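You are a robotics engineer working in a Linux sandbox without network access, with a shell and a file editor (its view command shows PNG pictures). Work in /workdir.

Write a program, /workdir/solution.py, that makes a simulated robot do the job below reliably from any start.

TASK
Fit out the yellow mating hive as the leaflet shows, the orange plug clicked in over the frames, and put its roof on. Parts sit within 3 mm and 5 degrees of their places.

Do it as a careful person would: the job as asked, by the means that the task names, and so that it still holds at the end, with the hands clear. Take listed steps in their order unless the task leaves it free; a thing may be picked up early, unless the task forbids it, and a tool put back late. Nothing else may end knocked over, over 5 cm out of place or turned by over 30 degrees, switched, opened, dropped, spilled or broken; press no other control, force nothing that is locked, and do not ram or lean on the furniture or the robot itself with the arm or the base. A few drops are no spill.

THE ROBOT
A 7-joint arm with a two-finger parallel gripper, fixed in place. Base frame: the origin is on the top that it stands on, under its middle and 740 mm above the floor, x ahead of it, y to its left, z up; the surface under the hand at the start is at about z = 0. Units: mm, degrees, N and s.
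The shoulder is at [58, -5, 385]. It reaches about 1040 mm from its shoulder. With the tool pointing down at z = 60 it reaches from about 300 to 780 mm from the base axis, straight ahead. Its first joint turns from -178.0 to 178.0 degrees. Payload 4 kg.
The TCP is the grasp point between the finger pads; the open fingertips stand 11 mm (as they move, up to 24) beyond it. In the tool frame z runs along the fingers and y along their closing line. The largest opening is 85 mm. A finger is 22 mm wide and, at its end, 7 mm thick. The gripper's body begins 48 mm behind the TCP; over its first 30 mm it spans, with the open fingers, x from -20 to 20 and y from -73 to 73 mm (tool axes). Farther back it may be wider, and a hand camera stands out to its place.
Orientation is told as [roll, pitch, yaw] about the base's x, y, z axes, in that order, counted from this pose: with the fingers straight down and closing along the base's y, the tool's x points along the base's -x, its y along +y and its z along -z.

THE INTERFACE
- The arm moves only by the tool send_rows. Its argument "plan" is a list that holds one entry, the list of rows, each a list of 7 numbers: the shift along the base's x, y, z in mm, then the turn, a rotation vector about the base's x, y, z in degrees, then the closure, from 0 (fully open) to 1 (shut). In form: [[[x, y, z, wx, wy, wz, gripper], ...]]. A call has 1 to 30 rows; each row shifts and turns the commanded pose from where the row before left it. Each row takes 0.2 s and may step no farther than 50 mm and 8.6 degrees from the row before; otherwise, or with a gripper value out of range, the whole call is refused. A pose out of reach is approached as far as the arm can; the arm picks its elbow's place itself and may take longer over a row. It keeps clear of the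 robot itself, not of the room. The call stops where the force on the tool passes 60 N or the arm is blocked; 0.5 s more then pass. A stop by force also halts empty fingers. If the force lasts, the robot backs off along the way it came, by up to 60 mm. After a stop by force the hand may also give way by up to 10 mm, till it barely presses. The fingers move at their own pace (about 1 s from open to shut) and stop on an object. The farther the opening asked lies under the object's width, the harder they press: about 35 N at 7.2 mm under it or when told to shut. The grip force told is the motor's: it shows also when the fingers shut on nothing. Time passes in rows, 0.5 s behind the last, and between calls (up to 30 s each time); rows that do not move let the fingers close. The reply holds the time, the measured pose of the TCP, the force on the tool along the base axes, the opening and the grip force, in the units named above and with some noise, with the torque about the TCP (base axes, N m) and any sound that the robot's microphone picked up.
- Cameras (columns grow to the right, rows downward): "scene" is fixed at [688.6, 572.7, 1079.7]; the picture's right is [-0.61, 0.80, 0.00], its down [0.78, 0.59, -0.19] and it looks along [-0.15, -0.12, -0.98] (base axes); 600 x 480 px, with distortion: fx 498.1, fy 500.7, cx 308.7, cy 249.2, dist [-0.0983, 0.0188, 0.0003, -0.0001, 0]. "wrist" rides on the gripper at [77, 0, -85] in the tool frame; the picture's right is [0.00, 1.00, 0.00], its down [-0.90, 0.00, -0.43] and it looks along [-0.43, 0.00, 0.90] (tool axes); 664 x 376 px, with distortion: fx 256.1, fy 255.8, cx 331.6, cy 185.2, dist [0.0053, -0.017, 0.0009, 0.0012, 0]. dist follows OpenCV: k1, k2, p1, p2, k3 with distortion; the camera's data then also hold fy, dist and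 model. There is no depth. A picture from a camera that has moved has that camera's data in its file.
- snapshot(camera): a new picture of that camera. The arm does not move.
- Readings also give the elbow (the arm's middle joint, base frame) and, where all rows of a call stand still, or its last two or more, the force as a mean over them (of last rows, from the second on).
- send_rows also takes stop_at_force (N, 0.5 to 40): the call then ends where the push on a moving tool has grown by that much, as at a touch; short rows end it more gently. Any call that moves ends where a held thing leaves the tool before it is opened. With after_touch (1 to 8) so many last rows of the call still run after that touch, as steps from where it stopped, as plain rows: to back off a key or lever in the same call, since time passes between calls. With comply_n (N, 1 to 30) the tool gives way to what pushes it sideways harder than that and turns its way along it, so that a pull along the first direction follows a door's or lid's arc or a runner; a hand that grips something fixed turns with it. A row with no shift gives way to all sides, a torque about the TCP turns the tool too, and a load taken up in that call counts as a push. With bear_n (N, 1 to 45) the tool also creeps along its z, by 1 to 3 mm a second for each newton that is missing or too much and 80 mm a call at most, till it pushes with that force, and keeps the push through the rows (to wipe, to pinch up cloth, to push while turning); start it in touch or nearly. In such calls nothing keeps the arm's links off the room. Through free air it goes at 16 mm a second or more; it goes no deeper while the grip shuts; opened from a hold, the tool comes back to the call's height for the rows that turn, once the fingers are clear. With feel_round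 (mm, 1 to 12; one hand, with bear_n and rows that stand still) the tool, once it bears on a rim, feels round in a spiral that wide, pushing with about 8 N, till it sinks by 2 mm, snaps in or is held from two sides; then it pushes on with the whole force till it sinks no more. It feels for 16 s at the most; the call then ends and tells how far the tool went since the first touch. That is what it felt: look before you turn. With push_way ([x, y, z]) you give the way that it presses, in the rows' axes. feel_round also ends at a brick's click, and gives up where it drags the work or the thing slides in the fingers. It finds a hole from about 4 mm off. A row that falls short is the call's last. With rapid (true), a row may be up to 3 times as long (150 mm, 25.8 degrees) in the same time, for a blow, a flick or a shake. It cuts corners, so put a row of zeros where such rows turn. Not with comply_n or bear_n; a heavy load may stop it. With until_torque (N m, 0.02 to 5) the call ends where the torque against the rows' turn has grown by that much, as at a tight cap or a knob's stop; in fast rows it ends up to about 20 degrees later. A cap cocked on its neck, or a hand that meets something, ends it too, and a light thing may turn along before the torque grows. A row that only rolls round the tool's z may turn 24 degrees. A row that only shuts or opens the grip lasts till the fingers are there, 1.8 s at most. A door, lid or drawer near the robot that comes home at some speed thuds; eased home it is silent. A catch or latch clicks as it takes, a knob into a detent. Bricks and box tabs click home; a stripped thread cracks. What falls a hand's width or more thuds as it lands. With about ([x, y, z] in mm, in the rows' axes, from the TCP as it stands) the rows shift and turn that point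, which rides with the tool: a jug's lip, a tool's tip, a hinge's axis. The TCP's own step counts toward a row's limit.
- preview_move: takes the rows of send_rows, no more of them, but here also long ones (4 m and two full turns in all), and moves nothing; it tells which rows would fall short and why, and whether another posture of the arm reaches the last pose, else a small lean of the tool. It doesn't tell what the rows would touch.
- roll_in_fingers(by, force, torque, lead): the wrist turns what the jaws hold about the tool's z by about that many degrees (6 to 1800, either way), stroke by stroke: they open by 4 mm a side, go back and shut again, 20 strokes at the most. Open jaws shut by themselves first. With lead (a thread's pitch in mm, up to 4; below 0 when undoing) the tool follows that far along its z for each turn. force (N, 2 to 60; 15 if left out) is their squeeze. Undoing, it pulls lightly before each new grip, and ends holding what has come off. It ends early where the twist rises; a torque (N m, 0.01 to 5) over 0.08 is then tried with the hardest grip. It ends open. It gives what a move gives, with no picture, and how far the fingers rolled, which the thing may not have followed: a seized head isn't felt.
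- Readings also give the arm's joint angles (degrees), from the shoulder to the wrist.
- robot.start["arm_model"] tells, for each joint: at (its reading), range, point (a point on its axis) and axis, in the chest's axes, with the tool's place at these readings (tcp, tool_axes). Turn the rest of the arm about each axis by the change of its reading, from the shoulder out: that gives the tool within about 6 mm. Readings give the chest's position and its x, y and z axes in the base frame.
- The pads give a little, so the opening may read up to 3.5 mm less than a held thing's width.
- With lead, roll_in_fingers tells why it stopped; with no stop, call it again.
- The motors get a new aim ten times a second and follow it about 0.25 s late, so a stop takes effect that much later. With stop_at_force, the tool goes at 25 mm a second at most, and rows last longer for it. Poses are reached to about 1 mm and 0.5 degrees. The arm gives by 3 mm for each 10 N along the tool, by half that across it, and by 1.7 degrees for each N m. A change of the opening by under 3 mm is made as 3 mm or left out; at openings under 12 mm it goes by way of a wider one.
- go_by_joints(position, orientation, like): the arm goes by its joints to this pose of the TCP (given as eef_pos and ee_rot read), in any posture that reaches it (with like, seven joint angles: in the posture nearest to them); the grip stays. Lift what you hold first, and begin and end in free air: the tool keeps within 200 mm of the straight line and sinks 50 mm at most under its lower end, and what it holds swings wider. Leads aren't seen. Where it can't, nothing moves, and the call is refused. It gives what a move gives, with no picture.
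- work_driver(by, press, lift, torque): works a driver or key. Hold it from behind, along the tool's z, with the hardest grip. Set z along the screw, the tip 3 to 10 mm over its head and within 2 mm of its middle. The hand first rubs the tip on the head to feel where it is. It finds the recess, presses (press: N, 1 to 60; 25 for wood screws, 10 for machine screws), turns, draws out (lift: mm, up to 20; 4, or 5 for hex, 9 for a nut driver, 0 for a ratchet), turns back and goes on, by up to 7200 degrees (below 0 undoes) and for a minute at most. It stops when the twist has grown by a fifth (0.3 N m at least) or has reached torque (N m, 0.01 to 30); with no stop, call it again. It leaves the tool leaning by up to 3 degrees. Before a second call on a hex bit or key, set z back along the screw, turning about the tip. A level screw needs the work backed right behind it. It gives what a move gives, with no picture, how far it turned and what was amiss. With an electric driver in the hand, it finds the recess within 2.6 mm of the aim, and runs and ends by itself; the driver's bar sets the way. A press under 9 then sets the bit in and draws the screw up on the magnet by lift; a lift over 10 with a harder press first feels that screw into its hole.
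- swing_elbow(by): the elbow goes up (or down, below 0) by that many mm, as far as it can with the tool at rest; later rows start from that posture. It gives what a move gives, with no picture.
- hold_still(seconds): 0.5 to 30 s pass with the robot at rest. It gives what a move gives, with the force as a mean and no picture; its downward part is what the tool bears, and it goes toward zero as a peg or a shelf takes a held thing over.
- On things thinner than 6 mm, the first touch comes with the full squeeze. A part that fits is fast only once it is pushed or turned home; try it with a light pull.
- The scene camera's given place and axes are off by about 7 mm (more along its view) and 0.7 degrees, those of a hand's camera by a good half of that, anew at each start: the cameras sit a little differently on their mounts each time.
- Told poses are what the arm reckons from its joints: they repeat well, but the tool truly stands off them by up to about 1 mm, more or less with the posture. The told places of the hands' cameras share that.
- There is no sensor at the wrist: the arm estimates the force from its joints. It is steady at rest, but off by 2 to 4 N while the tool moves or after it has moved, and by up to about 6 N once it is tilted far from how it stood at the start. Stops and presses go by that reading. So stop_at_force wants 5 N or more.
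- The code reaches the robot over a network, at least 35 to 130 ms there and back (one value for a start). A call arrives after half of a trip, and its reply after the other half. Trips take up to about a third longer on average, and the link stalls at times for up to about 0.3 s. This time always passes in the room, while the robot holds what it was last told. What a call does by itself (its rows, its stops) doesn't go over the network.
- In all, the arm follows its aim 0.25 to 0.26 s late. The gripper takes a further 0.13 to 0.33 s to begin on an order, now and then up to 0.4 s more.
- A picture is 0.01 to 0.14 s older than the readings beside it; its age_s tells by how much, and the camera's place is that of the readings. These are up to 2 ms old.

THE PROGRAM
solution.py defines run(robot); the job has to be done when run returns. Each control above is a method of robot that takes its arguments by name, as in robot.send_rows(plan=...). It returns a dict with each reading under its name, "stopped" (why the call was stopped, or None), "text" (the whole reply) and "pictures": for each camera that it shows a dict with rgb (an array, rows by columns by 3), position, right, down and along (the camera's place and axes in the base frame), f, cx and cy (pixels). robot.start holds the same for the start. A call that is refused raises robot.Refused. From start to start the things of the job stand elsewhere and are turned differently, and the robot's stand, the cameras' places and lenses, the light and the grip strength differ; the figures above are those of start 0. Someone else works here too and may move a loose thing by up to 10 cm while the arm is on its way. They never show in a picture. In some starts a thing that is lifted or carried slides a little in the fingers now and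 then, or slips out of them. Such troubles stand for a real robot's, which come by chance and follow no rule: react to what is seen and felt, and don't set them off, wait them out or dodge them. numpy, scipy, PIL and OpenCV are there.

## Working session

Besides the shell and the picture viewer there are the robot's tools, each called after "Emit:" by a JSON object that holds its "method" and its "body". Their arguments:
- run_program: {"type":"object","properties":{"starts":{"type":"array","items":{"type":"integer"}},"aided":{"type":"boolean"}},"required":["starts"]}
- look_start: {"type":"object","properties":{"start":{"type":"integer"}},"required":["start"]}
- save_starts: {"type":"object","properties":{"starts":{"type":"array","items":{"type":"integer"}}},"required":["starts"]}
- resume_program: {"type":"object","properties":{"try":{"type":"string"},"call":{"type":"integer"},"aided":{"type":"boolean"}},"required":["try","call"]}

Start 0 reads:
time: 0.0
eef_pos: [525.5, 66.0, 378.9]
ee_rot: [0.0, -0.1, 0.0]
force: [0.0, 0.0, 0.0]
wrist_torque: [0.0, 0.0, 0.0]
gripper_width: 85.3
gripper_force: 0.1
joint angles: [-24.3, 33.3, -55.5, 80.6, 27.4, 80.1, 148.6]
elbow: [263.0, -100.9, 738.8]
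chest position: [0.2, 0.1, 384.8]
chest axes: [[1.0, -0.0002, 0.0], [0.0002, 1.0, 0.0], [0.0, 0.0, 1.0]]
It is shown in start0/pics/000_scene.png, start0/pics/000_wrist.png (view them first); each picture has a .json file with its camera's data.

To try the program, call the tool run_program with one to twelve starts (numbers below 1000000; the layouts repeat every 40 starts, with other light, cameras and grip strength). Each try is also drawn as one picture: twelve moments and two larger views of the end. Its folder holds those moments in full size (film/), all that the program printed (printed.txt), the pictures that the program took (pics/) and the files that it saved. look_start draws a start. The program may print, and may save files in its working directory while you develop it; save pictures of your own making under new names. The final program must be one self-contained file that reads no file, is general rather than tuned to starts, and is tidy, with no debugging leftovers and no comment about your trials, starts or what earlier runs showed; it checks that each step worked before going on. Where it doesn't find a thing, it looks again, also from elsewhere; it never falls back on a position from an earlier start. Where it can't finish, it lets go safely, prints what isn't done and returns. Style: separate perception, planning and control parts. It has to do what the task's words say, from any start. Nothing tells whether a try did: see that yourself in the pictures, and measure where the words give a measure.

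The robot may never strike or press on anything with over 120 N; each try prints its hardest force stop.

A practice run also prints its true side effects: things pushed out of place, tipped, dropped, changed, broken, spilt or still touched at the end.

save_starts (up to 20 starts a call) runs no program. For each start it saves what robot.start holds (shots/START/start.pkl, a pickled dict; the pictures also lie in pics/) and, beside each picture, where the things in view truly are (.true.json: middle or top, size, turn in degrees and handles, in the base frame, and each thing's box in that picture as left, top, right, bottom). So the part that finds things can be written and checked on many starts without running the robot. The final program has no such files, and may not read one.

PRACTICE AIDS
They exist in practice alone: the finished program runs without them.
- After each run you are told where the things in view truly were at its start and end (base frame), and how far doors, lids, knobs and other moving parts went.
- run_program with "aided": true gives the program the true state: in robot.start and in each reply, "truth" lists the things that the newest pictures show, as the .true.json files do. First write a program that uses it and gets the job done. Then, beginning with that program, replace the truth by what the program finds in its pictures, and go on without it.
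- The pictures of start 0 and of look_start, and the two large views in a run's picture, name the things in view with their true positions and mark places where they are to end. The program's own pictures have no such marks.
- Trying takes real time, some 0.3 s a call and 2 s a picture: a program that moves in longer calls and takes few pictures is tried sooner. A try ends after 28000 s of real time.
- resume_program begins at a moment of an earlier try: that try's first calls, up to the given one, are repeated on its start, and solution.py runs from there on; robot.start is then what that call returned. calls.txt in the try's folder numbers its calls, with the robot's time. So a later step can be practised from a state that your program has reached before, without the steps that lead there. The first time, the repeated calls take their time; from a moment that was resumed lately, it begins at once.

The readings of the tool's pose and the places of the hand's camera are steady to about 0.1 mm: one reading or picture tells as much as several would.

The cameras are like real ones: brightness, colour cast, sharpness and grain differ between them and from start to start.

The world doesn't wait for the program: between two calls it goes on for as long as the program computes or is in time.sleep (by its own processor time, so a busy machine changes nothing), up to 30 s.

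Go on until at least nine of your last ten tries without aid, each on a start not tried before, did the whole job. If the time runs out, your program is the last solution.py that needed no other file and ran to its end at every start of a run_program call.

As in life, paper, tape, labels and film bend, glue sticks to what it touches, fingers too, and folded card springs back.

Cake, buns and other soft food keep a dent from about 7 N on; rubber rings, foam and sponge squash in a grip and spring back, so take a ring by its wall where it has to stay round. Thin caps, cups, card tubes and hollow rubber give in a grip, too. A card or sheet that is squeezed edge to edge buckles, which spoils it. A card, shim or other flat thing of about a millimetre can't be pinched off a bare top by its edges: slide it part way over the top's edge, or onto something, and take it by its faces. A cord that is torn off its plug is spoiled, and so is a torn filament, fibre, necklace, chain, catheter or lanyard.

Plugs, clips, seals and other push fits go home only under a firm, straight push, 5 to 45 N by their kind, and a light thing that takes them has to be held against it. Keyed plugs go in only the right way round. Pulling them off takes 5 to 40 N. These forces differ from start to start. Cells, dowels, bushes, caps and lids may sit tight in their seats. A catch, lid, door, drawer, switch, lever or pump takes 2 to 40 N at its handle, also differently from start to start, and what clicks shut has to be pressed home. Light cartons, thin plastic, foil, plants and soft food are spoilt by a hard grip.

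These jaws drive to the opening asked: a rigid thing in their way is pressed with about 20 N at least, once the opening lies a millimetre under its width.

```bash
cd /workdir; ls -laR . | head -50; cat start0/pics/*.json; nproc; free -g; python3 -c "import cv2, scipy, numpy; print(cv2.__version__, scipy.__version__, numpy.__version__)"; python3 --version
```

```text
.:
total 16
drwxr-xr-x  4 agent agent 4096 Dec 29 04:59 .
drwxr-xr-x 22 root  root  4096 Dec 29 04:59 ..
drwxr-xr-x  2 agent agent 4096 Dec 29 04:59 pics
drwxr-xr-x  3 agent agent 4096 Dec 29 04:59 start0

./pics:
total 8
drwxr-xr-x 2 agent agent 4096 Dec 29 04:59 .
drwxr-xr-x 4 agent agent 4096 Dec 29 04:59 ..

./start0:
total 12
drwxr-xr-x 3 agent agent 4096 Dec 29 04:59 .
drwxr-xr-x 4 agent agent 4096 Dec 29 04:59 ..
drwxr-xr-x 2 agent agent 4096 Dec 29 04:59 pics

./start0/pics:
total 864
drwxr-xr-x 2 agent agent   4096 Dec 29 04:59 .
drwxr-xr-x 3 agent agent   4096 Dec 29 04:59 ..
-rw-r--r-- 1 agent agent    273 Jan  1  1970 000_scene.json
-rw-r--r-- 1 agent agent 480189 Jan  1  1970 000_scene.png
-rw-r--r-- 1 agent agent    268 Jan  1  1970 000_wrist.json
-rw-r--r-- 1 agent agent 384961 Jan  1  1970 000_wrist.png
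{"position": [688.6, 572.7, 1079.7], "right": [-0.6063, 0.7952, 0.0], "down": [0.7801, 0.5948, -0.194], "along": [-0.1543, -0.1176, -0.981], "f": 498.1, "cx": 308.7, "cy": 249.2, "fy": 500.7, "dist": [-0.0983, 0.0188, 0.0003, -0.0001, 0], "model": "radial", "age_s": 0.055}{"position": [449.5, 66.0, 462.8], "right": [0.0008, 1.0, 0.0011], "down": [0.9024, -0.0011, 0.4311], "along": [0.4311, 0.0006, -0.9024], "f": 256.1, "cx": 331.6, "cy": 185.2, "fy": 255.8, "dist": [0.0053, -0.017, 0.0009, 0.0012, 0], "model": "radial", "age_s": 0.035}2
               total        used        free      shared  buff/cache   available
Mem:               3           0           3           0           0           3
Swap:              0           0           0
4.12.0 1.16.1 2.3.5
Python 3.13.15
```

View /workdir/start0/pics/000_scene.png

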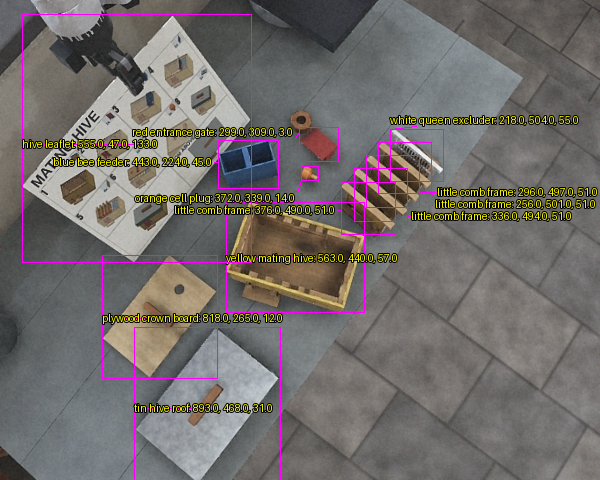

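View /workdir/start0/pics/000_wrist.png

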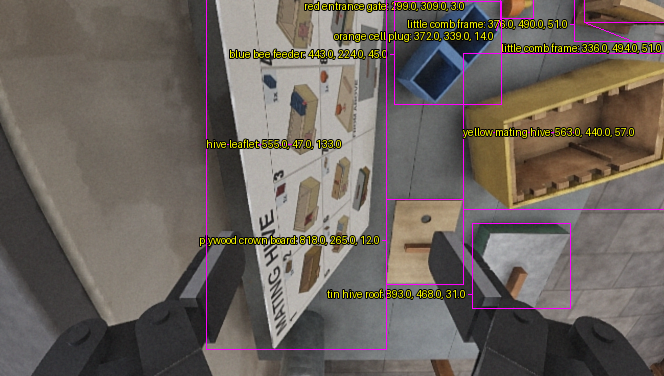

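Emit:
{"method": "save_starts", "body": {"starts": [0,1,2,3,4,5,6,7,8,9,10,11,12,13,14,15,16,17,18,19]}}

```text
shots/0: start.pkl, pics/000_scene.true.json, pics/000_wrist.true.json
shots/1: start.pkl, pics/000_scene.true.json, pics/000_wrist.true.json
shots/2: start.pkl, pics/000_scene.true.json, pics/000_wrist.true.json
shots/3: start.pkl, pics/000_scene.true.json, pics/000_wrist.true.json
shots/4: start.pkl, pics/000_scene.true.json, pics/000_wrist.true.json
shots/5: start.pkl, pics/000_scene.true.json, pics/000_wrist.true.json
shots/6: start.pkl, pics/000_scene.true.json, pics/000_wrist.true.json
shots/7: start.pkl, pics/000_scene.true.json, pics/000_wrist.true.json
shots/8: start.pkl, pics/000_scene.true.json, pics/000_wrist.true.json
shots/9: start.pkl, pics/000_scene.true.json, pics/000_wrist.true.json
shots/10: start.pkl, pics/000_scene.true.json, pics/000_wrist.true.json
shots/11: start.pkl, pics/000_scene.true.json, pics/000_wrist.true.json
shots/12: start.pkl, pics/000_scene.true.json, pics/000_wrist.true.json
shots/13: start.pkl, pics/000_scene.true.json, pics/000_wrist.true.json
shots/14: start.pkl, pics/000_scene.true.json, pics/000_wrist.true.json
shots/15: start.pkl, pics/000_scene.true.json, pics/000_wrist.true.json
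shots/16: start.pkl, pics/000_scene.true.json, pics/000_wrist.true.json
shots/17: start.pkl, pics/000_scene.true.json, pics/000_wrist.true.json
shots/18: start.pkl, pics/000_scene.true.json, pics/000_wrist.true.json
shots/19: start.pkl, pics/000_scene.true.json, pics/000_wrist.true.json
```

Emit:
{"method": "look_start", "body": {"start": 1}}

```text
time: 0.0
eef_pos: [311.5, 337.9, 347.3]
ee_rot: [0.0, 0.1, 0.0]
force: [0.0, 0.0, 0.0]
wrist_torque: [0.0, 0.0, 0.0]
gripper_width: 85.2
gripper_force: 0.2
joint angles: [49.4, 18.7, -5.1, 95.1, 1.7, 66.2, 125.1]
elbow: [152.1, 99.1, 783.0]
chest position: [0.0, -0.0, 384.8]
chest axes: [[1.0, -0.0002, 0.0], [0.0002, 1.0, 0.0], [0.0, 0.0, 1.0]]
pictures: runs/002_start1/pics/000_scene.png, runs/002_start1/pics/000_wrist.png
```

```bash
cd /workdir; ls -R shots/0; cat shots/0/pics/000_scene.true.json; echo; python3 -c "
import pickle
d=pickle.load(open('shots/0/start.pkl','rb'))
for k,v in d.items():
    if k=='pictures':
        for c,p in v.items(): print(c,{a:(b if a!='rgb' else b.shape) for a,b in p.items()})
    else: print(k,v)
"
```

```text
shots/0:
pics
start.pkl

shots/0/pics:
000_scene.json
000_scene.png
000_scene.true.json
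000_wrist.json
000_wrist.png
000_wrist.true.json
{"time_s": 0.0, "things": [{"name": "yellow mating hive", "centre": [563.0, 440.0, 57.0], "size": [242.0, 178.0, 114.0], "yaw": 110.0, "tilt": 0, "foot_top_z": [0.0, 114.0], "box": [226, 202, 364, 312]}, {"name": "little comb frame", "centre": [376.0, 490.0, 51.0], "size": [14.0, 134.0, 86.0], "yaw": 175.0, "tilt": 0, "foot_top_z": [8.0, 94.0], "box": [341, 182, 395, 234]}, {"name": "little comb frame", "centre": [336.0, 494.0, 51.0], "size": [14.0, 134.0, 86.0], "yaw": 175.0, "tilt": 0, "foot_top_z": [8.0, 94.0], "box": [354, 168, 407, 221]}, {"name": "little comb frame", "centre": [296.0, 497.0, 51.0], "size": [14.0, 134.0, 86.0], "yaw": 175.0, "tilt": 0, "foot_top_z": [8.0, 94.0], "box": [366, 155, 419, 207]}, {"name": "little comb frame", "centre": [256.0, 501.0, 51.0], "size": [14.0, 134.0, 86.0], "yaw": 175.0, "tilt": 0, "foot_top_z": [8.0, 94.0], "box": [378, 142, 431, 193]}, {"name": "white queen excluder", "centre": [218.0, 504.0, 55.0], "size": [8.0, 134.0, 94.0], "yaw": 175.0, "tilt": 0, "foot_top_z": [8.0, 103.0], "box": [390, 129, 443, 181]}, {"name": "red entrance gate", "centre": [299.0, 309.0, 3.0], "size": [50.0, 19.0, 80.0], "yaw": 169.0, "tilt": 76, "foot_top_z": [-16.0, 22.0], "box": [299, 127, 338, 161]}, {"name": "blue bee feeder", "centre": [443.0, 224.0, 45.0], "size": [50.0, 112.0, 90.0], "yaw": -127.0, "tilt": 0, "foot_top_z": [0.0, 90.0], "box": [218, 140, 278, 188]}, {"name": "plywood crown board", "centre": [818.0, 265.0, 12.0], "size": [228.0, 134.0, 23.0], "yaw": 0.0, "tilt": 0, "foot_top_z": [0.0, 23.0], "box": [102, 255, 217, 378]}, {"name": "tin hive roof", "centre": [893.0, 468.0, 31.0], "size": [261.0, 167.0, 62.0], "yaw": -1.0, "tilt": 0, "foot_top_z": [0.0, 62.0], "box": [134, 327, 280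, 484]}, {"name": "orange cell plug", "centre": [372.0, 339.0, 14.0], "size": [28.0, 28.0, 35.0], "yaw": -80.0, "tilt": 91, "foot_top_z": [0.0, 28.0], "box": [301, 166, 318, 180]}, {"name": "hive leaflet", "centre": [555.0, 47.0, 133.0], "size": [420.0, 193.0, 265.0], "yaw": -180.0, "tilt": 0, "foot_top_z": [0.0, 265.0], "box": [22, 14, 251, 262]}]}
stopped None
text time: 0.0
eef_pos: [525.5, 66.0, 378.9]
ee_rot: [0.0, -0.1, 0.0]
force: [0.0, 0.0, 0.0]
wrist_torque: [0.0, 0.0, 0.0]
gripper_width: 85.3
gripper_force: 0.1
joint angles: [-24.3, 33.3, -55.5, 80.6, 27.4, 80.1, 148.6]
elbow: [263.0, -100.9, 738.8]
chest position: [0.2, 0.1, 384.8]
chest axes: [[1.0, -0.0002, 0.0], [0.0002, 1.0, 0.0], [0.0, 0.0, 1.0]]
time 0.0
eef_pos [525.5, 66.0, 378.9]
ee_rot [0.0, -0.1, 0.0]
force [0.0, 0.0, 0.0]
wrist_torque [0.0, 0.0, 0.0]
gripper_width 85.3
gripper_force 0.1
joint angles [-24.3, 33.3, -55.5, 80.6, 27.4, 80.1, 148.6]
elbow [263.0, -100.9, 738.8]
chest position [0.2, 0.1, 384.8]
chest axes [[1.0, -0.0002, 0.0], [0.0002, 1.0, 0.0], [0.0, 0.0, 1.0]]
scene {'position': array([ 688.6,  572.7, 1079.7]), 'right': array([-0.6063,  0.7952,  0.    ]), 'down': array([ 0.7801,  0.5948, -0.194 ]), 'along': array([-0.1543, -0.1176, -0.981 ]), 'f': 498.1, 'cx': 308.7, 'cy': 249.2, 'fy': 500.7, 'dist': array([-0.0983,  0.0188,  0.0003, -0.0001,  0.    ]), 'model': 'radial', 'age_s': 0.055, 'rgb': (480, 600, 3)}
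wrist {'position': array([449.5,  66. , 462.8]), 'right': array([8.0e-04, 1.0e+00, 1.1e-03]), 'down': array([ 0.9024, -0.0011,  0.4311]), 'along': array([ 4.311e-01,  6.000e-04, -9.024e-01]), 'f': 256.1, 'cx': 331.6, 'cy': 185.2, 'fy': 255.8, 'dist': array([ 0.0053, -0.017 ,  0.0009,  0.0012,  0.    ]), 'model': 'radial', 'age_s': 0.035, 'rgb': (376, 664, 3)}
arm_model {'at': [-24.26, 33.33, -55.46, 80.64, 27.35, 80.07, 148.64], 'range': [[-175.0, 175.0], [-126.0, 126.0], [-175.0, 175.0], [2.0, 145.0], [-175.0, 175.0], [-117.0, 117.0], [-175.0, 175.0]], 'point': [[60.0, 0.0, -128.3], [57.8, -4.9, 0.0], [160.6, -58.2, 175.8], [263.4, -100.6, 354.5], [436.3, 11.3, 321.6], [525.4, 65.7, 303.5], [525.4, 66.0, 136.0]], 'axis': [[0.0, 0.0, 1.0], [0.4108, 0.9117, 0.0], [-0.5009, 0.2257, -0.8355], [-0.3946, 0.7996, 0.4526], [-0.8415, -0.5123, 0.1714], [-0.52, 0.8542, 0.0], [-0.001, -0.0006, 1.0]], 'slides': [False, False, False, False, False, False, False], 'tcp': [525.6, 66.0, -6.0], 'tool_axes': [[-1.0, 0.0006, -0.001], [0.0006, 1.0, 0.0006], [0.001, 0.0006, -1.0]]}
```

View /workdir/runs/002_start1/pics/000_scene.png

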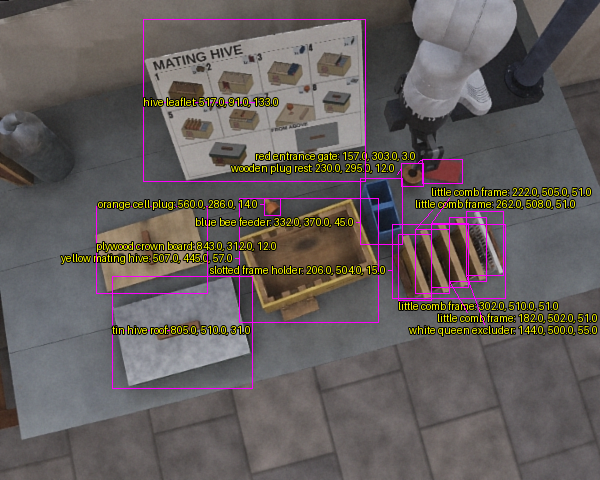

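Emit:
{"method": "save_starts", "body": {"starts": [20,21,22,23,24,25,26,27,28,29,30,31,32,33,34,35,36,37,38,39]}}

```text
shots/20: start.pkl, pics/000_scene.true.json, pics/000_wrist.true.json
shots/21: start.pkl, pics/000_scene.true.json, pics/000_wrist.true.json
shots/22: start.pkl, pics/000_scene.true.json, pics/000_wrist.true.json
shots/23: start.pkl, pics/000_scene.true.json, pics/000_wrist.true.json
shots/24: start.pkl, pics/000_scene.true.json, pics/000_wrist.true.json
shots/25: start.pkl, pics/000_scene.true.json, pics/000_wrist.true.json
shots/26: start.pkl, pics/000_scene.true.json, pics/000_wrist.true.json
shots/27: start.pkl, pics/000_scene.true.json, pics/000_wrist.true.json
shots/28: start.pkl, pics/000_scene.true.json, pics/000_wrist.true.json
shots/29: start.pkl, pics/000_scene.true.json, pics/000_wrist.true.json
shots/30: start.pkl, pics/000_scene.true.json, pics/000_wrist.true.json
shots/31: start.pkl, pics/000_scene.true.json, pics/000_wrist.true.json
shots/32: start.pkl, pics/000_scene.true.json, pics/000_wrist.true.json
shots/33: start.pkl, pics/000_scene.true.json, pics/000_wrist.true.json
shots/34: start.pkl, pics/000_scene.true.json, pics/000_wrist.true.json
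shots/35: start.pkl, pics/000_scene.true.json, pics/000_wrist.true.json
shots/36: start.pkl, pics/000_scene.true.json, pics/000_wrist.true.json
shots/37: start.pkl, pics/000_scene.true.json, pics/000_wrist.true.json
shots/38: start.pkl, pics/000_scene.true.json, pics/000_wrist.true.json
shots/39: start.pkl, pics/000_scene.true.json, pics/000_wrist.true.json
```

```bash
cd /workdir; mkdir -p view; python3 -c "
import pickle, numpy as np, cv2
for g in range(4):
    ims=[]
    for s in range(g*10,g*10+10):
        d=pickle.load(open(f'shots/{s}/start.pkl','rb'))
        im=d['pictures']['scene']['rgb'][:,:,::-1].copy()
        cv2.putText(im,str(s),(10,40),0,1.2,(0,255,255),2)
        ims.append(cv2.resize(im,(500,400)))
    ims+= [np.zeros_like(ims[0])]*2
    cv2.imwrite(f'view/m{g}.png',np.vstack([np.hstack(ims[i*4:i*4+4]) for i in range(3)]))
"
python3 -c "
import json,pickle
for s in range(40):
    t=json.load(open(f'/workdir/shots/{s}/pics/000_scene.true.json'))['things']
    d=pickle.load(open(f'/workdir/shots/{s}/start.pkl','rb'))
    print(s,d['eef_pos'],d['ee_rot'],d['pictures']['scene']['position'],d['pictures']['scene']['f'],d['pictures']['wrist']['f'], d['chest position'])
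    print('   ','; '.join(f\"{x['name'].split()[-1]} {[int(c) for c in x['centre']]} {int(x['yaw'])}/{x['tilt']}\" for x in t))
"
```

```text
0 [525.5, 66.0, 378.9] [0.0, -0.1, 0.0] [ 688.6  572.7 1079.7] 498.1 256.1 [0.2, 0.1, 384.8]
    hive [563, 440, 57] 110/0; frame [376, 490, 51] 175/0; frame [336, 494, 51] 175/0; frame [296, 497, 51] 175/0; frame [256, 501, 51] 175/0; excluder [218, 504, 55] 175/0; gate [299, 309, 3] 169/76; feeder [443, 224, 45] -127/0; board [818, 265, 12] 0/0; roof [893, 468, 31] -1/0; plug [372, 339, 14] -80/91; leaflet [555, 47, 133] -180/0
1 [311.5, 337.9, 347.3] [0.0, 0.1, 0.0] [ 562.8  639.7 1139.8] 521.8 256.1 [0.0, -0.0, 384.8]
    hive [507, 445, 57] -174/0; frame [302, 510, 51] -176/0; frame [262, 508, 51] -176/0; frame [222, 505, 51] -176/0; frame [182, 502, 51] -176/0; excluder [144, 500, 55] -176/0; gate [157, 303, 3] -120/76; feeder [332, 370, 45] -1/0; board [843, 312, 12] -178/0; roof [805, 510, 31] -179/0; plug [560, 286, 14] 115/91; rest [230, 295, 12] 180/0; holder [206, 504, 15] -176/0; leaflet [517, 91, 133] 177/0
2 [457.5, 293.4, 383.2] [0.0, 0.0, 0.0] [ 535.1  822.5 1052.7] 536.3 256.1 [0.1, 0.1, 384.8]
    hive [492, 534, 57] 179/0; frame [290, 550, 51] 177/0; frame [250, 552, 51] 177/0; frame [210, 555, 51] 177/0; frame [170, 557, 51] 177/0; excluder [132, 559, 55] 177/0; gate [328, 365, 3] -42/76; feeder [138, 350, 45] -178/0; board [781, 354, 12] -2/0; roof [813, 539, 31] 178/0; plug [522, 368, 14] -35/91; leaflet [625, 117, 133] -180/0; rest [230, 295, 12] 180/0
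3 [451.9, -161.4, 346.8] [0.0, 0.1, 0.0] [ 863.    75.7 1236.7] 517.9 256.1 [-0.1, -0.1, 384.8]
    hive [557, -77, 57] 0/0; frame [542, 184, 51] 135/0; frame [514, 213, 51] 135/0; frame [486, 241, 51] 135/0; frame [458, 270, 51] 135/0; excluder [431, 296, 55] 135/0; gate [643, 160, 3] -49/74; feeder [207, 316, 45] 92/0; board [731, -412, 12] -135/0; roof [859, -193, 31] 135/0; plug [331, 178, 14] -77/91; leaflet [290, -234, 133] 138/0; rest [301, 46, 12] 135/0
4 [277.7, 348.9, 310.7] [0.0, 0.0, 0.0] [ 429.4  694.5 1176.2] 497.5 256.1 [-0.1, -0.1, 384.7]
    hive [484, 467, 57] 178/0; frame [271, 561, 51] -177/0; frame [231, 559, 51] -177/0; frame [191, 557, 51] -177/0; frame [151, 554, 51] -177/0; excluder [113, 552, 55] -177/0; gate [2, 595, 3] -115/76; feeder [264, 419, 45] 58/0; board [775, 309, 12] -180/0; roof [798, 516, 31] -174/0; plug [379, 305, 14] 7/91; rest [230, 295, 12] -180/0; holder [175, 556, 15] -177/0; leaflet [560, 118, 133] -179/0
5 [402.9, 144.4, 281.8] [0.0, 0.0, 0.0] [-286.6  911.2  713.5] 518.8 256.1 [-0.1, -0.1, 384.8]
    hive [486, 389, 57] -86/0; frame [316, 512, 51] -168/0; frame [277, 503, 51] -168/0; frame [238, 495, 51] -168/0; frame [199, 486, 51] -168/0; excluder [162, 478, 55] -168/0; gate [245, 317, 3] -82/76; feeder [17, 480, 45] -87/0; board [807, 287, 12] 163/0; roof [822, 496, 31] 180/0; plug [345, 270, 14] -180/91; leaflet [440, 71, 133] -176/0; rest [230, 245, 12] 180/0
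6 [126.4, 441.8, 341.6] [0.0, 0.0, -0.1] [ 439.3  842.8 1078.1] 512.3 256.1 [-0.1, -0.0, 384.9]
    hive [480, 354, 57] -82/0; frame [259, 557, 51] -169/0; frame [219, 550, 51] -169/0; frame [180, 542, 51] -169/0; frame [141, 535, 51] -169/0; excluder [103, 528, 55] -169/0; gate [294, 402, 3] 74/76; feeder [106, 354, 45] 86/0; board [765, 309, 12] -21/0; roof [831, 522, 31] 176/0; plug [309, 260, 14] 107/91; holder [164, 539, 15] -169/0; rest [230, 295, 12] 180/0
7 [366.7, -277.1, 364.5] [0.0, 0.0, 0.0] [ 959.7  126.9 1185.3] 429.1 256.1 [-0.0, 0.1, 384.9]
    hive [626, -67, 57] -133/0; frame [580, 122, 51] 135/0; frame [552, 150, 51] 135/0; frame [524, 178, 51] 135/0; frame [495, 207, 51] 135/0; excluder [469, 234, 55] 135/0; gate [336, 377, 3] -141/76; feeder [347, 163, 45] 37/0; board [764, -375, 12] -33/0; roof [890, -213, 31] 138/0; plug [259, 114, 14] 87/91; leaflet [299, -216, 133] 145/0
8 [357.5, 219.1, 311.2] [0.0, 0.0, 0.0] [ 337.2  732.1 1153.3] 454.0 256.1 [0.1, 0.1, 384.8]
    hive [558, 419, 57] -7/0; frame [345, 491, 51] 177/0; frame [305, 493, 51] 177/0; frame [265, 496, 51] 177/0; frame [225, 498, 51] 177/0; excluder [187, 500, 55] 177/0; gate [132, 252, 3] 70/76; feeder [299, 351, 45] 82/0; board [907, 199, 12] -97/0; roof [843, 484, 31] 177/0; plug [421, 254, 14] 127/91; leaflet [468, 36, 133] -163/0; rest [280, 245, 12] 180/0; holder [249, 497, 15] 177/0
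9 [439.1, 156.7, 276.2] [0.0, 0.0, -0.1] [1084.1  727.4  955.7] 489.8 256.1 [-0.1, 0.1, 384.8]
    hive [480, 353, 57] 0/0; frame [309, 540, 51] 178/0; frame [269, 541, 51] 178/0; frame [229, 543, 51] 178/0; frame [189, 544, 51] 178/0; excluder [151, 545, 55] 178/0; gate [-8, 488, 3] 19/76; feeder [496, 562, 45] 124/0; board [821, 240, 12] -90/0; roof [762, 508, 31] 179/0; plug [204, 383, 14] -123/91; leaflet [456, 67, 133] 173/0; rest [230, 295, 12] 180/0
10 [104.4, -487.9, 297.0] [0.0, 0.0, 0.0] [ 699.5 -253.  1160. ] 454.9 256.1 [-0.1, -0.1, 384.8]
    hive [424, -436, 57] -86/0; frame [551, -264, 51] 85/0; frame [555, -224, 51] 85/0; frame [559, -184, 51] 85/0; frame [563, -144, 51] 85/0; excluder [566, -107, 55] 85/0; gate [448, 5, 3] -153/76; feeder [394, -182, 45] 157/0; board [256, -746, 12] -18/0; roof [541, -762, 31] 87/0; plug [256, -376, 14] 177/91; leaflet [87, -413, 133] 86/0
11 [416.3, 324.8, 326.6] [0.0, 0.0, 0.0] [ 318.   693.1 1164.2] 424.5 256.1 [0.1, 0.0, 384.9]
    hive [494, 437, 57] 9/0; frame [259, 439, 51] 163/0; frame [221, 451, 51] 163/0; frame [182, 462, 51] 163/0; frame [144, 473, 51] 163/0; excluder [108, 484, 55] 163/0; gate [120, 572, 3] -91/76; feeder [300, 275, 45] -178/0; board [790, 237, 12] -2/0; roof [807, 447, 31] -176/0; plug [417, 265, 14] -74/91; leaflet [409, 59, 133] -171/0; rest [230, 245, 12] 180/0; holder [167, 467, 15] 163/0
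12 [184.0, 473.7, 377.0] [0.1, 0.0, 0.0] [ 475.6  651.6 1214.4] 490.3 256.1 [0.1, 0.2, 384.8]
    hive [480, 381, 57] 12/0; frame [296, 554, 51] -178/0; frame [256, 553, 51] -178/0; frame [216, 552, 51] -178/0; frame [176, 551, 51] -178/0; excluder [138, 549, 55] -178/0; gate [-25, 485, 3] 88/76; feeder [296, 321, 45] 179/0; board [772, 194, 12] -68/0; roof [811, 531, 31] -174/0; plug [116, 320, 14] -95/91; holder [200, 551, 15] -178/0; rest [230, 295, 12] 180/0
13 [450.6, 91.4, 383.6] [-0.1, -0.1, 0.0] [  13.4  825.5 1499.7] 478.0 256.1 [0.0, -0.1, 384.9]
    hive [430, 441, 57] 92/0; frame [253, 552, 51] -171/0; frame [214, 546, 51] -171/0; frame [174, 540, 51] -171/0; frame [135, 534, 51] -171/0; excluder [97, 528, 55] -171/0; gate [11, 586, 3] 107/76; feeder [247, 396, 45] 98/0; board [829, 208, 12] 87/0; roof [755, 484, 31] -175/0; plug [471, 238, 14] 97/91; leaflet [505, 62, 133] -175/0
14 [460.2, 288.8, 336.4] [0.0, 0.0, 0.0] [ 759.9  247.9 1169.2] 527.1 256.1 [0.1, 0.0, 384.9]
    hive [623, 21, 57] -29/0; frame [448, 173, 51] 114/0; frame [432, 209, 51] 114/0; frame [416, 246, 51] 114/0; frame [400, 282, 51] 114/0; excluder [384, 317, 55] 114/0; gate [414, -8, 3] -104/76; feeder [263, 179, 45] 56/0; board [735, -408, 12] -38/0; roof [873, -237, 31] 130/0; plug [489, -91, 14] 163/91; holder [409, 260, 15] 114/0; rest [301, 46, 12] 135/0
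15 [450.5, 304.0, 365.9] [0.0, 0.0, 0.0] [ 588.5  884.8 1144.6] 578.0 256.1 [0.1, -0.1, 385.1]
    hive [501, 474, 57] -175/0; frame [321, 550, 51] -178/0; frame [281, 549, 51] -178/0; frame [241, 547, 51] -178/0; frame [201, 546, 51] -178/0; excluder [163, 545, 55] -178/0; gate [106, 240, 3] 81/76; feeder [363, 327, 45] -88/0; board [875, 280, 12] -62/0; roof [786, 540, 31] 176/0; plug [156, 388, 14] -94/91; leaflet [465, 78, 133] 172/0; rest [230, 295, 12] 180/0
16 [414.2, 126.3, 362.2] [0.1, 0.0, 0.0] [ 498.9  689.8 1098. ] 483.6 256.1 [0.1, -0.1, 384.6]
    hive [451, 491, 57] -156/0; frame [236, 555, 51] -177/0; frame [196, 553, 51] -177/0; frame [156, 551, 51] -177/0; frame [116, 549, 51] -177/0; excluder [78, 547, 55] -177/0; gate [70, 397, 3] -65/76; feeder [455, 290, 45] -67/0; board [733, 320, 12] 180/0; roof [785, 518, 31] 174/0; plug [206, 431, 14] -145/91; leaflet [523, 113, 133] 176/0
17 [438.7, 320.7, 338.3] [0.1, 0.0, 0.0] [ 888.7   11.4 1110.5] 460.9 256.1 [0.0, -0.1, 384.7]
    hive [740, -43, 57] 167/0; frame [572, 127, 51] 136/0; frame [543, 154, 51] 136/0; frame [514, 182, 51] 136/0; frame [485, 209, 51] 136/0; excluder [458, 236, 55] 136/0; gate [385, 91, 3] 88/76; feeder [472, -126, 45] -32/0; board [792, -410, 12] 139/0; roof [952, -287, 31] 137/0; plug [277, -182, 14] -129/91; holder [502, 193, 15] 136/0
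18 [301.7, 378.1, 372.9] [0.0, 0.0, 0.0] [ 784.4  678.7 1186.2] 475.6 256.1 [-0.0, -0.1, 384.7]
    hive [538, 503, 57] 96/0; frame [342, 516, 51] 173/0; frame [302, 521, 51] 173/0; frame [263, 526, 51] 173/0; frame [223, 531, 51] 173/0; excluder [185, 536, 55] 173/0; gate [18, 547, 3] 175/76; feeder [341, 371, 45] -28/0; board [837, 280, 12] -117/0; roof [798, 536, 31] 175/0; plug [477, 318, 14] -103/91; rest [230, 295, 12] 180/0; holder [247, 528, 15] 173/0; leaflet [491, 86, 133] 176/0
19 [315.0, 335.2, 372.4] [0.0, 0.0, 0.0] [ 563.6  763.1 1163.9] 446.4 256.1 [-0.0, -0.0, 385.0]
    hive [454, 451, 57] 11/0; frame [278, 445, 51] 179/0; frame [238, 445, 51] 179/0; frame [198, 446, 51] 179/0; frame [158, 447, 51] 179/0; excluder [120, 447, 55] 179/0; gate [59, 543, 3] 18/76; feeder [376, 265, 45] 57/0; board [846, 284, 12] -175/0; roof [743, 477, 31] -180/0; plug [9, 440, 14] 23/91; rest [180, 245, 12] 180/0; holder [182, 446, 15] 179/0; leaflet [411, 53, 133] -174/0
20 [96.2, -449.8, 288.4] [0.0, 0.0, 0.0] [ 974.9 -221.5 1510. ] 566.3 256.1 [-0.0, -0.1, 384.9]
    hive [413, -456, 57] 102/0; frame [548, -258, 51] 96/0; frame [544, -218, 51] 96/0; frame [540, -179, 51] 96/0; frame [536, -139, 51] 96/0; excluder [532, -101, 55] 96/0; gate [586, 36, 3] 22/76; feeder [334, -13, 45] -76/0; board [264, -803, 12] -60/0; roof [506, -759, 31] 90/0; plug [479, 14, 14] 153/91; leaflet [98, -412, 133] 87/0; rest [295, -180, 12] 90/0
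21 [1.6, 427.4, 315.5] [0.1, 0.0, 0.0] [ 321.4  761.6 1156.1] 501.7 256.1 [-0.2, -0.1, 384.9]
    hive [478, 409, 57] 164/0; frame [273, 465, 51] -172/0; frame [233, 459, 51] -172/0; frame [194, 453, 51] -172/0; frame [154, 448, 51] -172/0; excluder [117, 442, 55] -172/0; gate [141, 264, 3] 89/76; feeder [353, 175, 45] -86/0; board [829, 190, 12] 55/0; roof [820, 445, 31] -3/0; plug [95, 339, 14] 86/91; holder [178, 451, 15] -172/0; rest [230, 195, 12] 180/0
22 [463.0, 20.4, 339.2] [0.0, 0.0, 0.0] [ 824.1   34.  1160.6] 529.0 256.1 [-0.1, -0.1, 384.9]
    hive [594, -86, 57] -153/0; frame [540, 176, 51] 133/0; frame [512, 205, 51] 133/0; frame [485, 234, 51] 133/0; frame [458, 263, 51] 133/0; excluder [432, 291, 55] 133/0; gate [455, 43, 3] 163/76; feeder [350, 123, 45] 53/0; board [768, -342, 12] -43/0; roof [913, -205, 31] 135/0; plug [247, 258, 14] 101/91; rest [301, 46, 12] 135/0; leaflet [311, -223, 133] 131/0; holder [474, 246, 15] 133/0
23 [152.7, 391.2, 374.1] [0.0, 0.0, 0.0] [ 456.6  753.8 1114.1] 514.3 256.1 [-0.1, 0.1, 384.9]
    hive [534, 396, 57] -92/0; frame [320, 535, 51] -174/0; frame [280, 531, 51] -174/0; frame [240, 528, 51] -174/0; frame [200, 524, 51] -174/0; excluder [163, 520, 55] -174/0; gate [93, 279, 3] 162/76; feeder [278, 394, 45] 112/0; board [793, 325, 12] -178/0; roof [822, 515, 31] 179/0; plug [402, 424, 14] 19/91; rest [230, 295, 12] 180/0; holder [224, 526, 15] -174/0
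24 [449.0, 98.9, 370.7] [-0.3, -0.2, 0.1] [ 688.7  540.2 1543.2] 594.4 256.1 [-0.2, 0.1, 384.9]
    hive [568, 96, 57] 110/0; frame [453, 241, 51] 135/0; frame [424, 269, 51] 135/0; frame [396, 297, 51] 135/0; frame [368, 325, 51] 135/0; excluder [341, 352, 55] 135/0; gate [199, 443, 3] 19/76; feeder [390, -23, 45] 143/0; board [670, -347, 12] 21/0; roof [821, -128, 31] 136/0; plug [314, 186, 14] -59/91; rest [230, 117, 12] 135/0; holder [385, 308, 15] 135/0; leaflet [285, -204, 133] 129/0
25 [515.2, 65.0, 283.9] [-0.1, 0.0, 0.0] [ 555.3  739.8 1093.5] 527.4 256.1 [0.1, 0.1, 384.6]
    hive [504, 479, 57] 88/0; frame [299, 558, 51] 179/0; frame [259, 559, 51] 179/0; frame [219, 560, 51] 179/0; frame [179, 560, 51] 179/0; excluder [141, 561, 55] 179/0; gate [317, 395, 3] -58/76; feeder [148, 300, 45] -19/0; board [828, 322, 12] -162/0; roof [836, 530, 31] 177/0; plug [371, 529, 14] -145/91; leaflet [579, 70, 133] -179/0
26 [402.7, 346.2, 317.0] [0.0, 0.0, 0.0] [ 252.   763.6 1124.3] 480.1 256.1 [0.3, -0.1, 384.9]
    hive [574, 488, 57] -175/0; frame [398, 535, 51] 171/0; frame [359, 542, 51] 171/0; frame [319, 548, 51] 171/0; frame [280, 554, 51] 171/0; excluder [242, 560, 55] 171/0; gate [275, 400, 3] 44/76; feeder [97, 296, 45] -146/0; board [821, 202, 12] -171/0; roof [864, 545, 31] -180/0; plug [539, 290, 14] -153/91; rest [280, 295, 12] 180/0; leaflet [433, 95, 133] 176/0; holder [303, 550, 15] 171/0
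27 [229.0, 484.3, 313.8] [0.0, 0.0, 0.0] [ 568.4  652.6 1145.7] 530.8 256.1 [0.0, 0.1, 384.8]
    hive [472, 499, 57] -173/0; frame [254, 527, 51] -168/0; frame [215, 519, 51] -168/0; frame [176, 511, 51] -168/0; frame [137, 503, 51] -168/0; excluder [100, 495, 55] -168/0; gate [153, 263, 3] -171/76; feeder [399, 301, 45] 6/0; board [836, 304, 12] -179/0; roof [767, 522, 31] -170/0; plug [639, 303, 14] -28/91; holder [161, 508, 15] -168/0; rest [230, 295, 12] 180/0
28 [440.4, 248.8, 385.3] [0.0, 0.0, 0.0] [ 695.3  176.2 1155.5] 485.5 256.1 [0.0, 0.0, 384.7]
    hive [547, 68, 57] 140/0; frame [463, 244, 51] 135/0; frame [435, 272, 51] 135/0; frame [407, 300, 51] 135/0; frame [378, 329, 51] 135/0; excluder [351, 355, 55] 135/0; feeder [320, 190, 45] 74/0; board [652, -265, 12] 131/0; roof [835, -151, 31] 131/0; plug [242, 382, 14] 33/91; holder [395, 312, 15] 135/0; rest [230, 117, 12] 135/0
29 [275.2, 400.6, 310.0] [0.0, 0.0, 0.0] [ 562.6  693.7 1218.3] 520.8 256.1 [-0.1, -0.1, 384.7]
    hive [507, 394, 57] 9/0; frame [245, 508, 51] 164/0; frame [207, 518, 51] 164/0; frame [168, 529, 51] 164/0; frame [130, 540, 51] 164/0; excluder [93, 550, 55] 164/0; gate [421, 565, 3] -126/76; feeder [193, 382, 45] 69/0; board [926, 268, 12] 90/0; roof [816, 539, 31] 176/0; plug [377, 241, 14] -93/91; rest [230, 295, 12] 180/0; holder [153, 533, 15] 164/0; leaflet [447, 69, 133] 174/0
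30 [422.2, 342.2, 328.3] [0.0, 0.0, 0.0] [ 556.5  886.5 1509.2] 594.4 256.1 [-0.1, -0.1, 384.9]
    hive [560, 473, 57] 175/0; frame [321, 542, 51] -162/0; frame [283, 530, 51] -162/0; frame [245, 517, 51] -162/0; frame [207, 505, 51] -162/0; excluder [170, 493, 55] -162/0; gate [97, 358, 3] 95/76; feeder [444, 282, 45] -139/0; board [894, 203, 12] -106/0; roof [893, 518, 31] -177/0; plug [219, 262, 14] -64/91; rest [280, 295, 12] 180/0; leaflet [486, 92, 133] -177/0; holder [229, 512, 15] -162/0
31 [190.6, -385.9, 313.0] [0.0, 0.0, 0.0] [ 908.  -888.8 1035.7] 459.4 256.1 [-0.1, -0.1, 384.5]
    hive [500, -383, 57] 96/0; frame [552, -176, 51] 96/0; frame [548, -136, 51] 96/0; frame [543, -96, 51] 96/0; frame [539, -56, 51] 96/0; excluder [535, -19, 55] 96/0; gate [551, -228, 3] -87/76; feeder [272, -407, 45] -130/0; board [287, -807, 12] 38/0; roof [539, -716, 31] 92/0; plug [429, -56, 14] 42/91; leaflet [65, -413, 133] 92/0; rest [295, -130, 12] 90/0
32 [474.5, 264.5, 342.0] [0.0, 0.0, 0.2] [ 142.3  816.1 1115.4] 498.0 256.1 [0.1, -0.1, 384.8]
    hive [421, 487, 57] -172/0; frame [223, 558, 51] -176/0; frame [183, 555, 51] -176/0; frame [143, 553, 51] -176/0; frame [103, 550, 51] -176/0; excluder [66, 548, 55] -176/0; gate [40, 391, 3] -138/76; feeder [-76, 504, 45] -5/0; board [717, 310, 12] 6/0; roof [713, 540, 31] 5/0; plug [225, 379, 14] 93/91; leaflet [427, 87, 133] 173/0
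33 [451.3, -285.1, 350.5] [-0.1, 0.1, -0.1] [ 839.3   10.7 1184.9] 526.6 256.1 [-0.0, 0.2, 384.9]
    hive [578, -211, 57] -26/0; frame [533, 28, 51] 128/0; frame [508, 59, 51] 128/0; frame [483, 91, 51] 128/0; frame [459, 122, 51] 128/0; excluder [435, 152, 55] 128/0; gate [649, 6, 3] -57/76; feeder [308, 40, 45] 50/0; board [778, -518, 12] -38/0; roof [904, -365, 31] 141/0; plug [365, 233, 14] -161/91; leaflet [270, -344, 133] 141/0; rest [301, -95, 12] 135/0
34 [411.8, 355.5, 311.5] [0.1, -0.1, -0.1] [ 629.1  631.4 1165.5] 520.6 256.1 [0.1, -0.0, 384.8]
    hive [489, 358, 57] -180/0; frame [261, 501, 51] -177/0; frame [221, 499, 51] -177/0; frame [181, 497, 51] -177/0; frame [141, 495, 51] -177/0; excluder [103, 493, 55] -177/0; gate [388, 509, 3] -153/76; feeder [286, 349, 45] -156/0; board [831, 253, 12] -85/0; roof [767, 484, 31] -179/0; plug [157, 246, 14] -142/91; rest [230, 245, 12] 180/0; leaflet [512, 61, 133] 172/0; holder [165, 496, 15] -177/0
35 [203.6, 397.8, 353.4] [-0.1, -0.1, 0.1] [ 631.4  728.8 1148.6] 511.7 256.1 [-0.1, -0.2, 384.9]
    hive [541, 436, 57] 95/0; frame [304, 530, 51] 173/0; frame [264, 535, 51] 173/0; frame [224, 540, 51] 173/0; frame [185, 546, 51] 173/0; excluder [147, 550, 55] 173/0; gate [394, 563, 3] -172/76; feeder [267, 406, 45] -99/0; board [873, 341, 12] -177/0; roof [861, 526, 31] 177/0; plug [368, 242, 14] 62/91; rest [280, 295, 12] 180/0; holder [209, 542, 15] 173/0
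36 [31.1, 428.5, 350.9] [0.0, 0.0, -0.1] [ 823.3  679.3 1116. ] 426.7 256.1 [-0.1, 0.1, 384.9]
    hive [524, 394, 57] -68/0; frame [257, 523, 51] 179/0; frame [218, 523, 51] 179/0; frame [178, 524, 51] 179/0; frame [138, 524, 51] 179/0; excluder [100, 525, 55] 179/0; gate [54, 330, 3] -104/76; feeder [197, 392, 45] -101/0; board [807, 231, 12] 0/0; roof [828, 528, 31] -171/0; plug [318, 323, 14] -160/91; holder [162, 524, 15] 179/0; rest [230, 295, 12] 180/0
37 [161.1, 430.8, 346.4] [0.2, 0.1, -0.2] [ 391.2  840.1 1145.1] 478.4 256.1 [0.0, 0.0, 384.8]
    hive [496, 493, 57] 17/0; frame [280, 544, 51] 174/0; frame [240, 549, 51] 174/0; frame [200, 553, 51] 174/0; frame [161, 558, 51] 174/0; excluder [123, 562, 55] 174/0; gate [216, 427, 3] -68/76; feeder [592, 300, 45] 79/0; board [854, 201, 12] -81/0; roof [820, 482, 31] -179/0; plug [74, 370, 14] 38/91; holder [185, 555, 15] 174/0; rest [230, 295, 12] 180/0
38 [312.2, 360.2, 349.1] [0.0, 0.0, 0.0] [ 725.4  793.2 1513.5] 594.4 256.1 [-0.1, -0.0, 385.0]
    hive [510, 508, 57] -78/0; frame [252, 518, 51] 170/0; frame [213, 525, 51] 170/0; frame [173, 532, 51] 170/0; frame [134, 539, 51] 170/0; excluder [96, 545, 55] 170/0; gate [1, 287, 3] 105/76; feeder [355, 277, 45] -114/0; board [773, 235, 12] -37/0; roof [785, 529, 31] -3/0; plug [247, 395, 14] 127/91; rest [180, 295, 12] 180/0; leaflet [393, 71, 133] 172/0; holder [157, 534, 15] 170/0
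39 [523.9, 189.4, 299.4] [0.0, 0.0, -0.1] [ 519.4  639.8 1160. ] 496.4 256.1 [-0.0, 0.0, 384.8]
    hive [513, 480, 57] -169/0; frame [306, 522, 51] -169/0; frame [266, 515, 51] -169/0; frame [227, 507, 51] -169/0; frame [188, 500, 51] -169/0; excluder [150, 493, 55] -169/0; gate [149, 345, 3] -41/76; feeder [329, 310, 45] -98/0; board [866, 220, 12] 90/0; roof [838, 529, 31] -171/0; plug [533, 303, 14] -127/91; leaflet [544, 85, 133] -174/0; rest [230, 295, 12] 180/0
```

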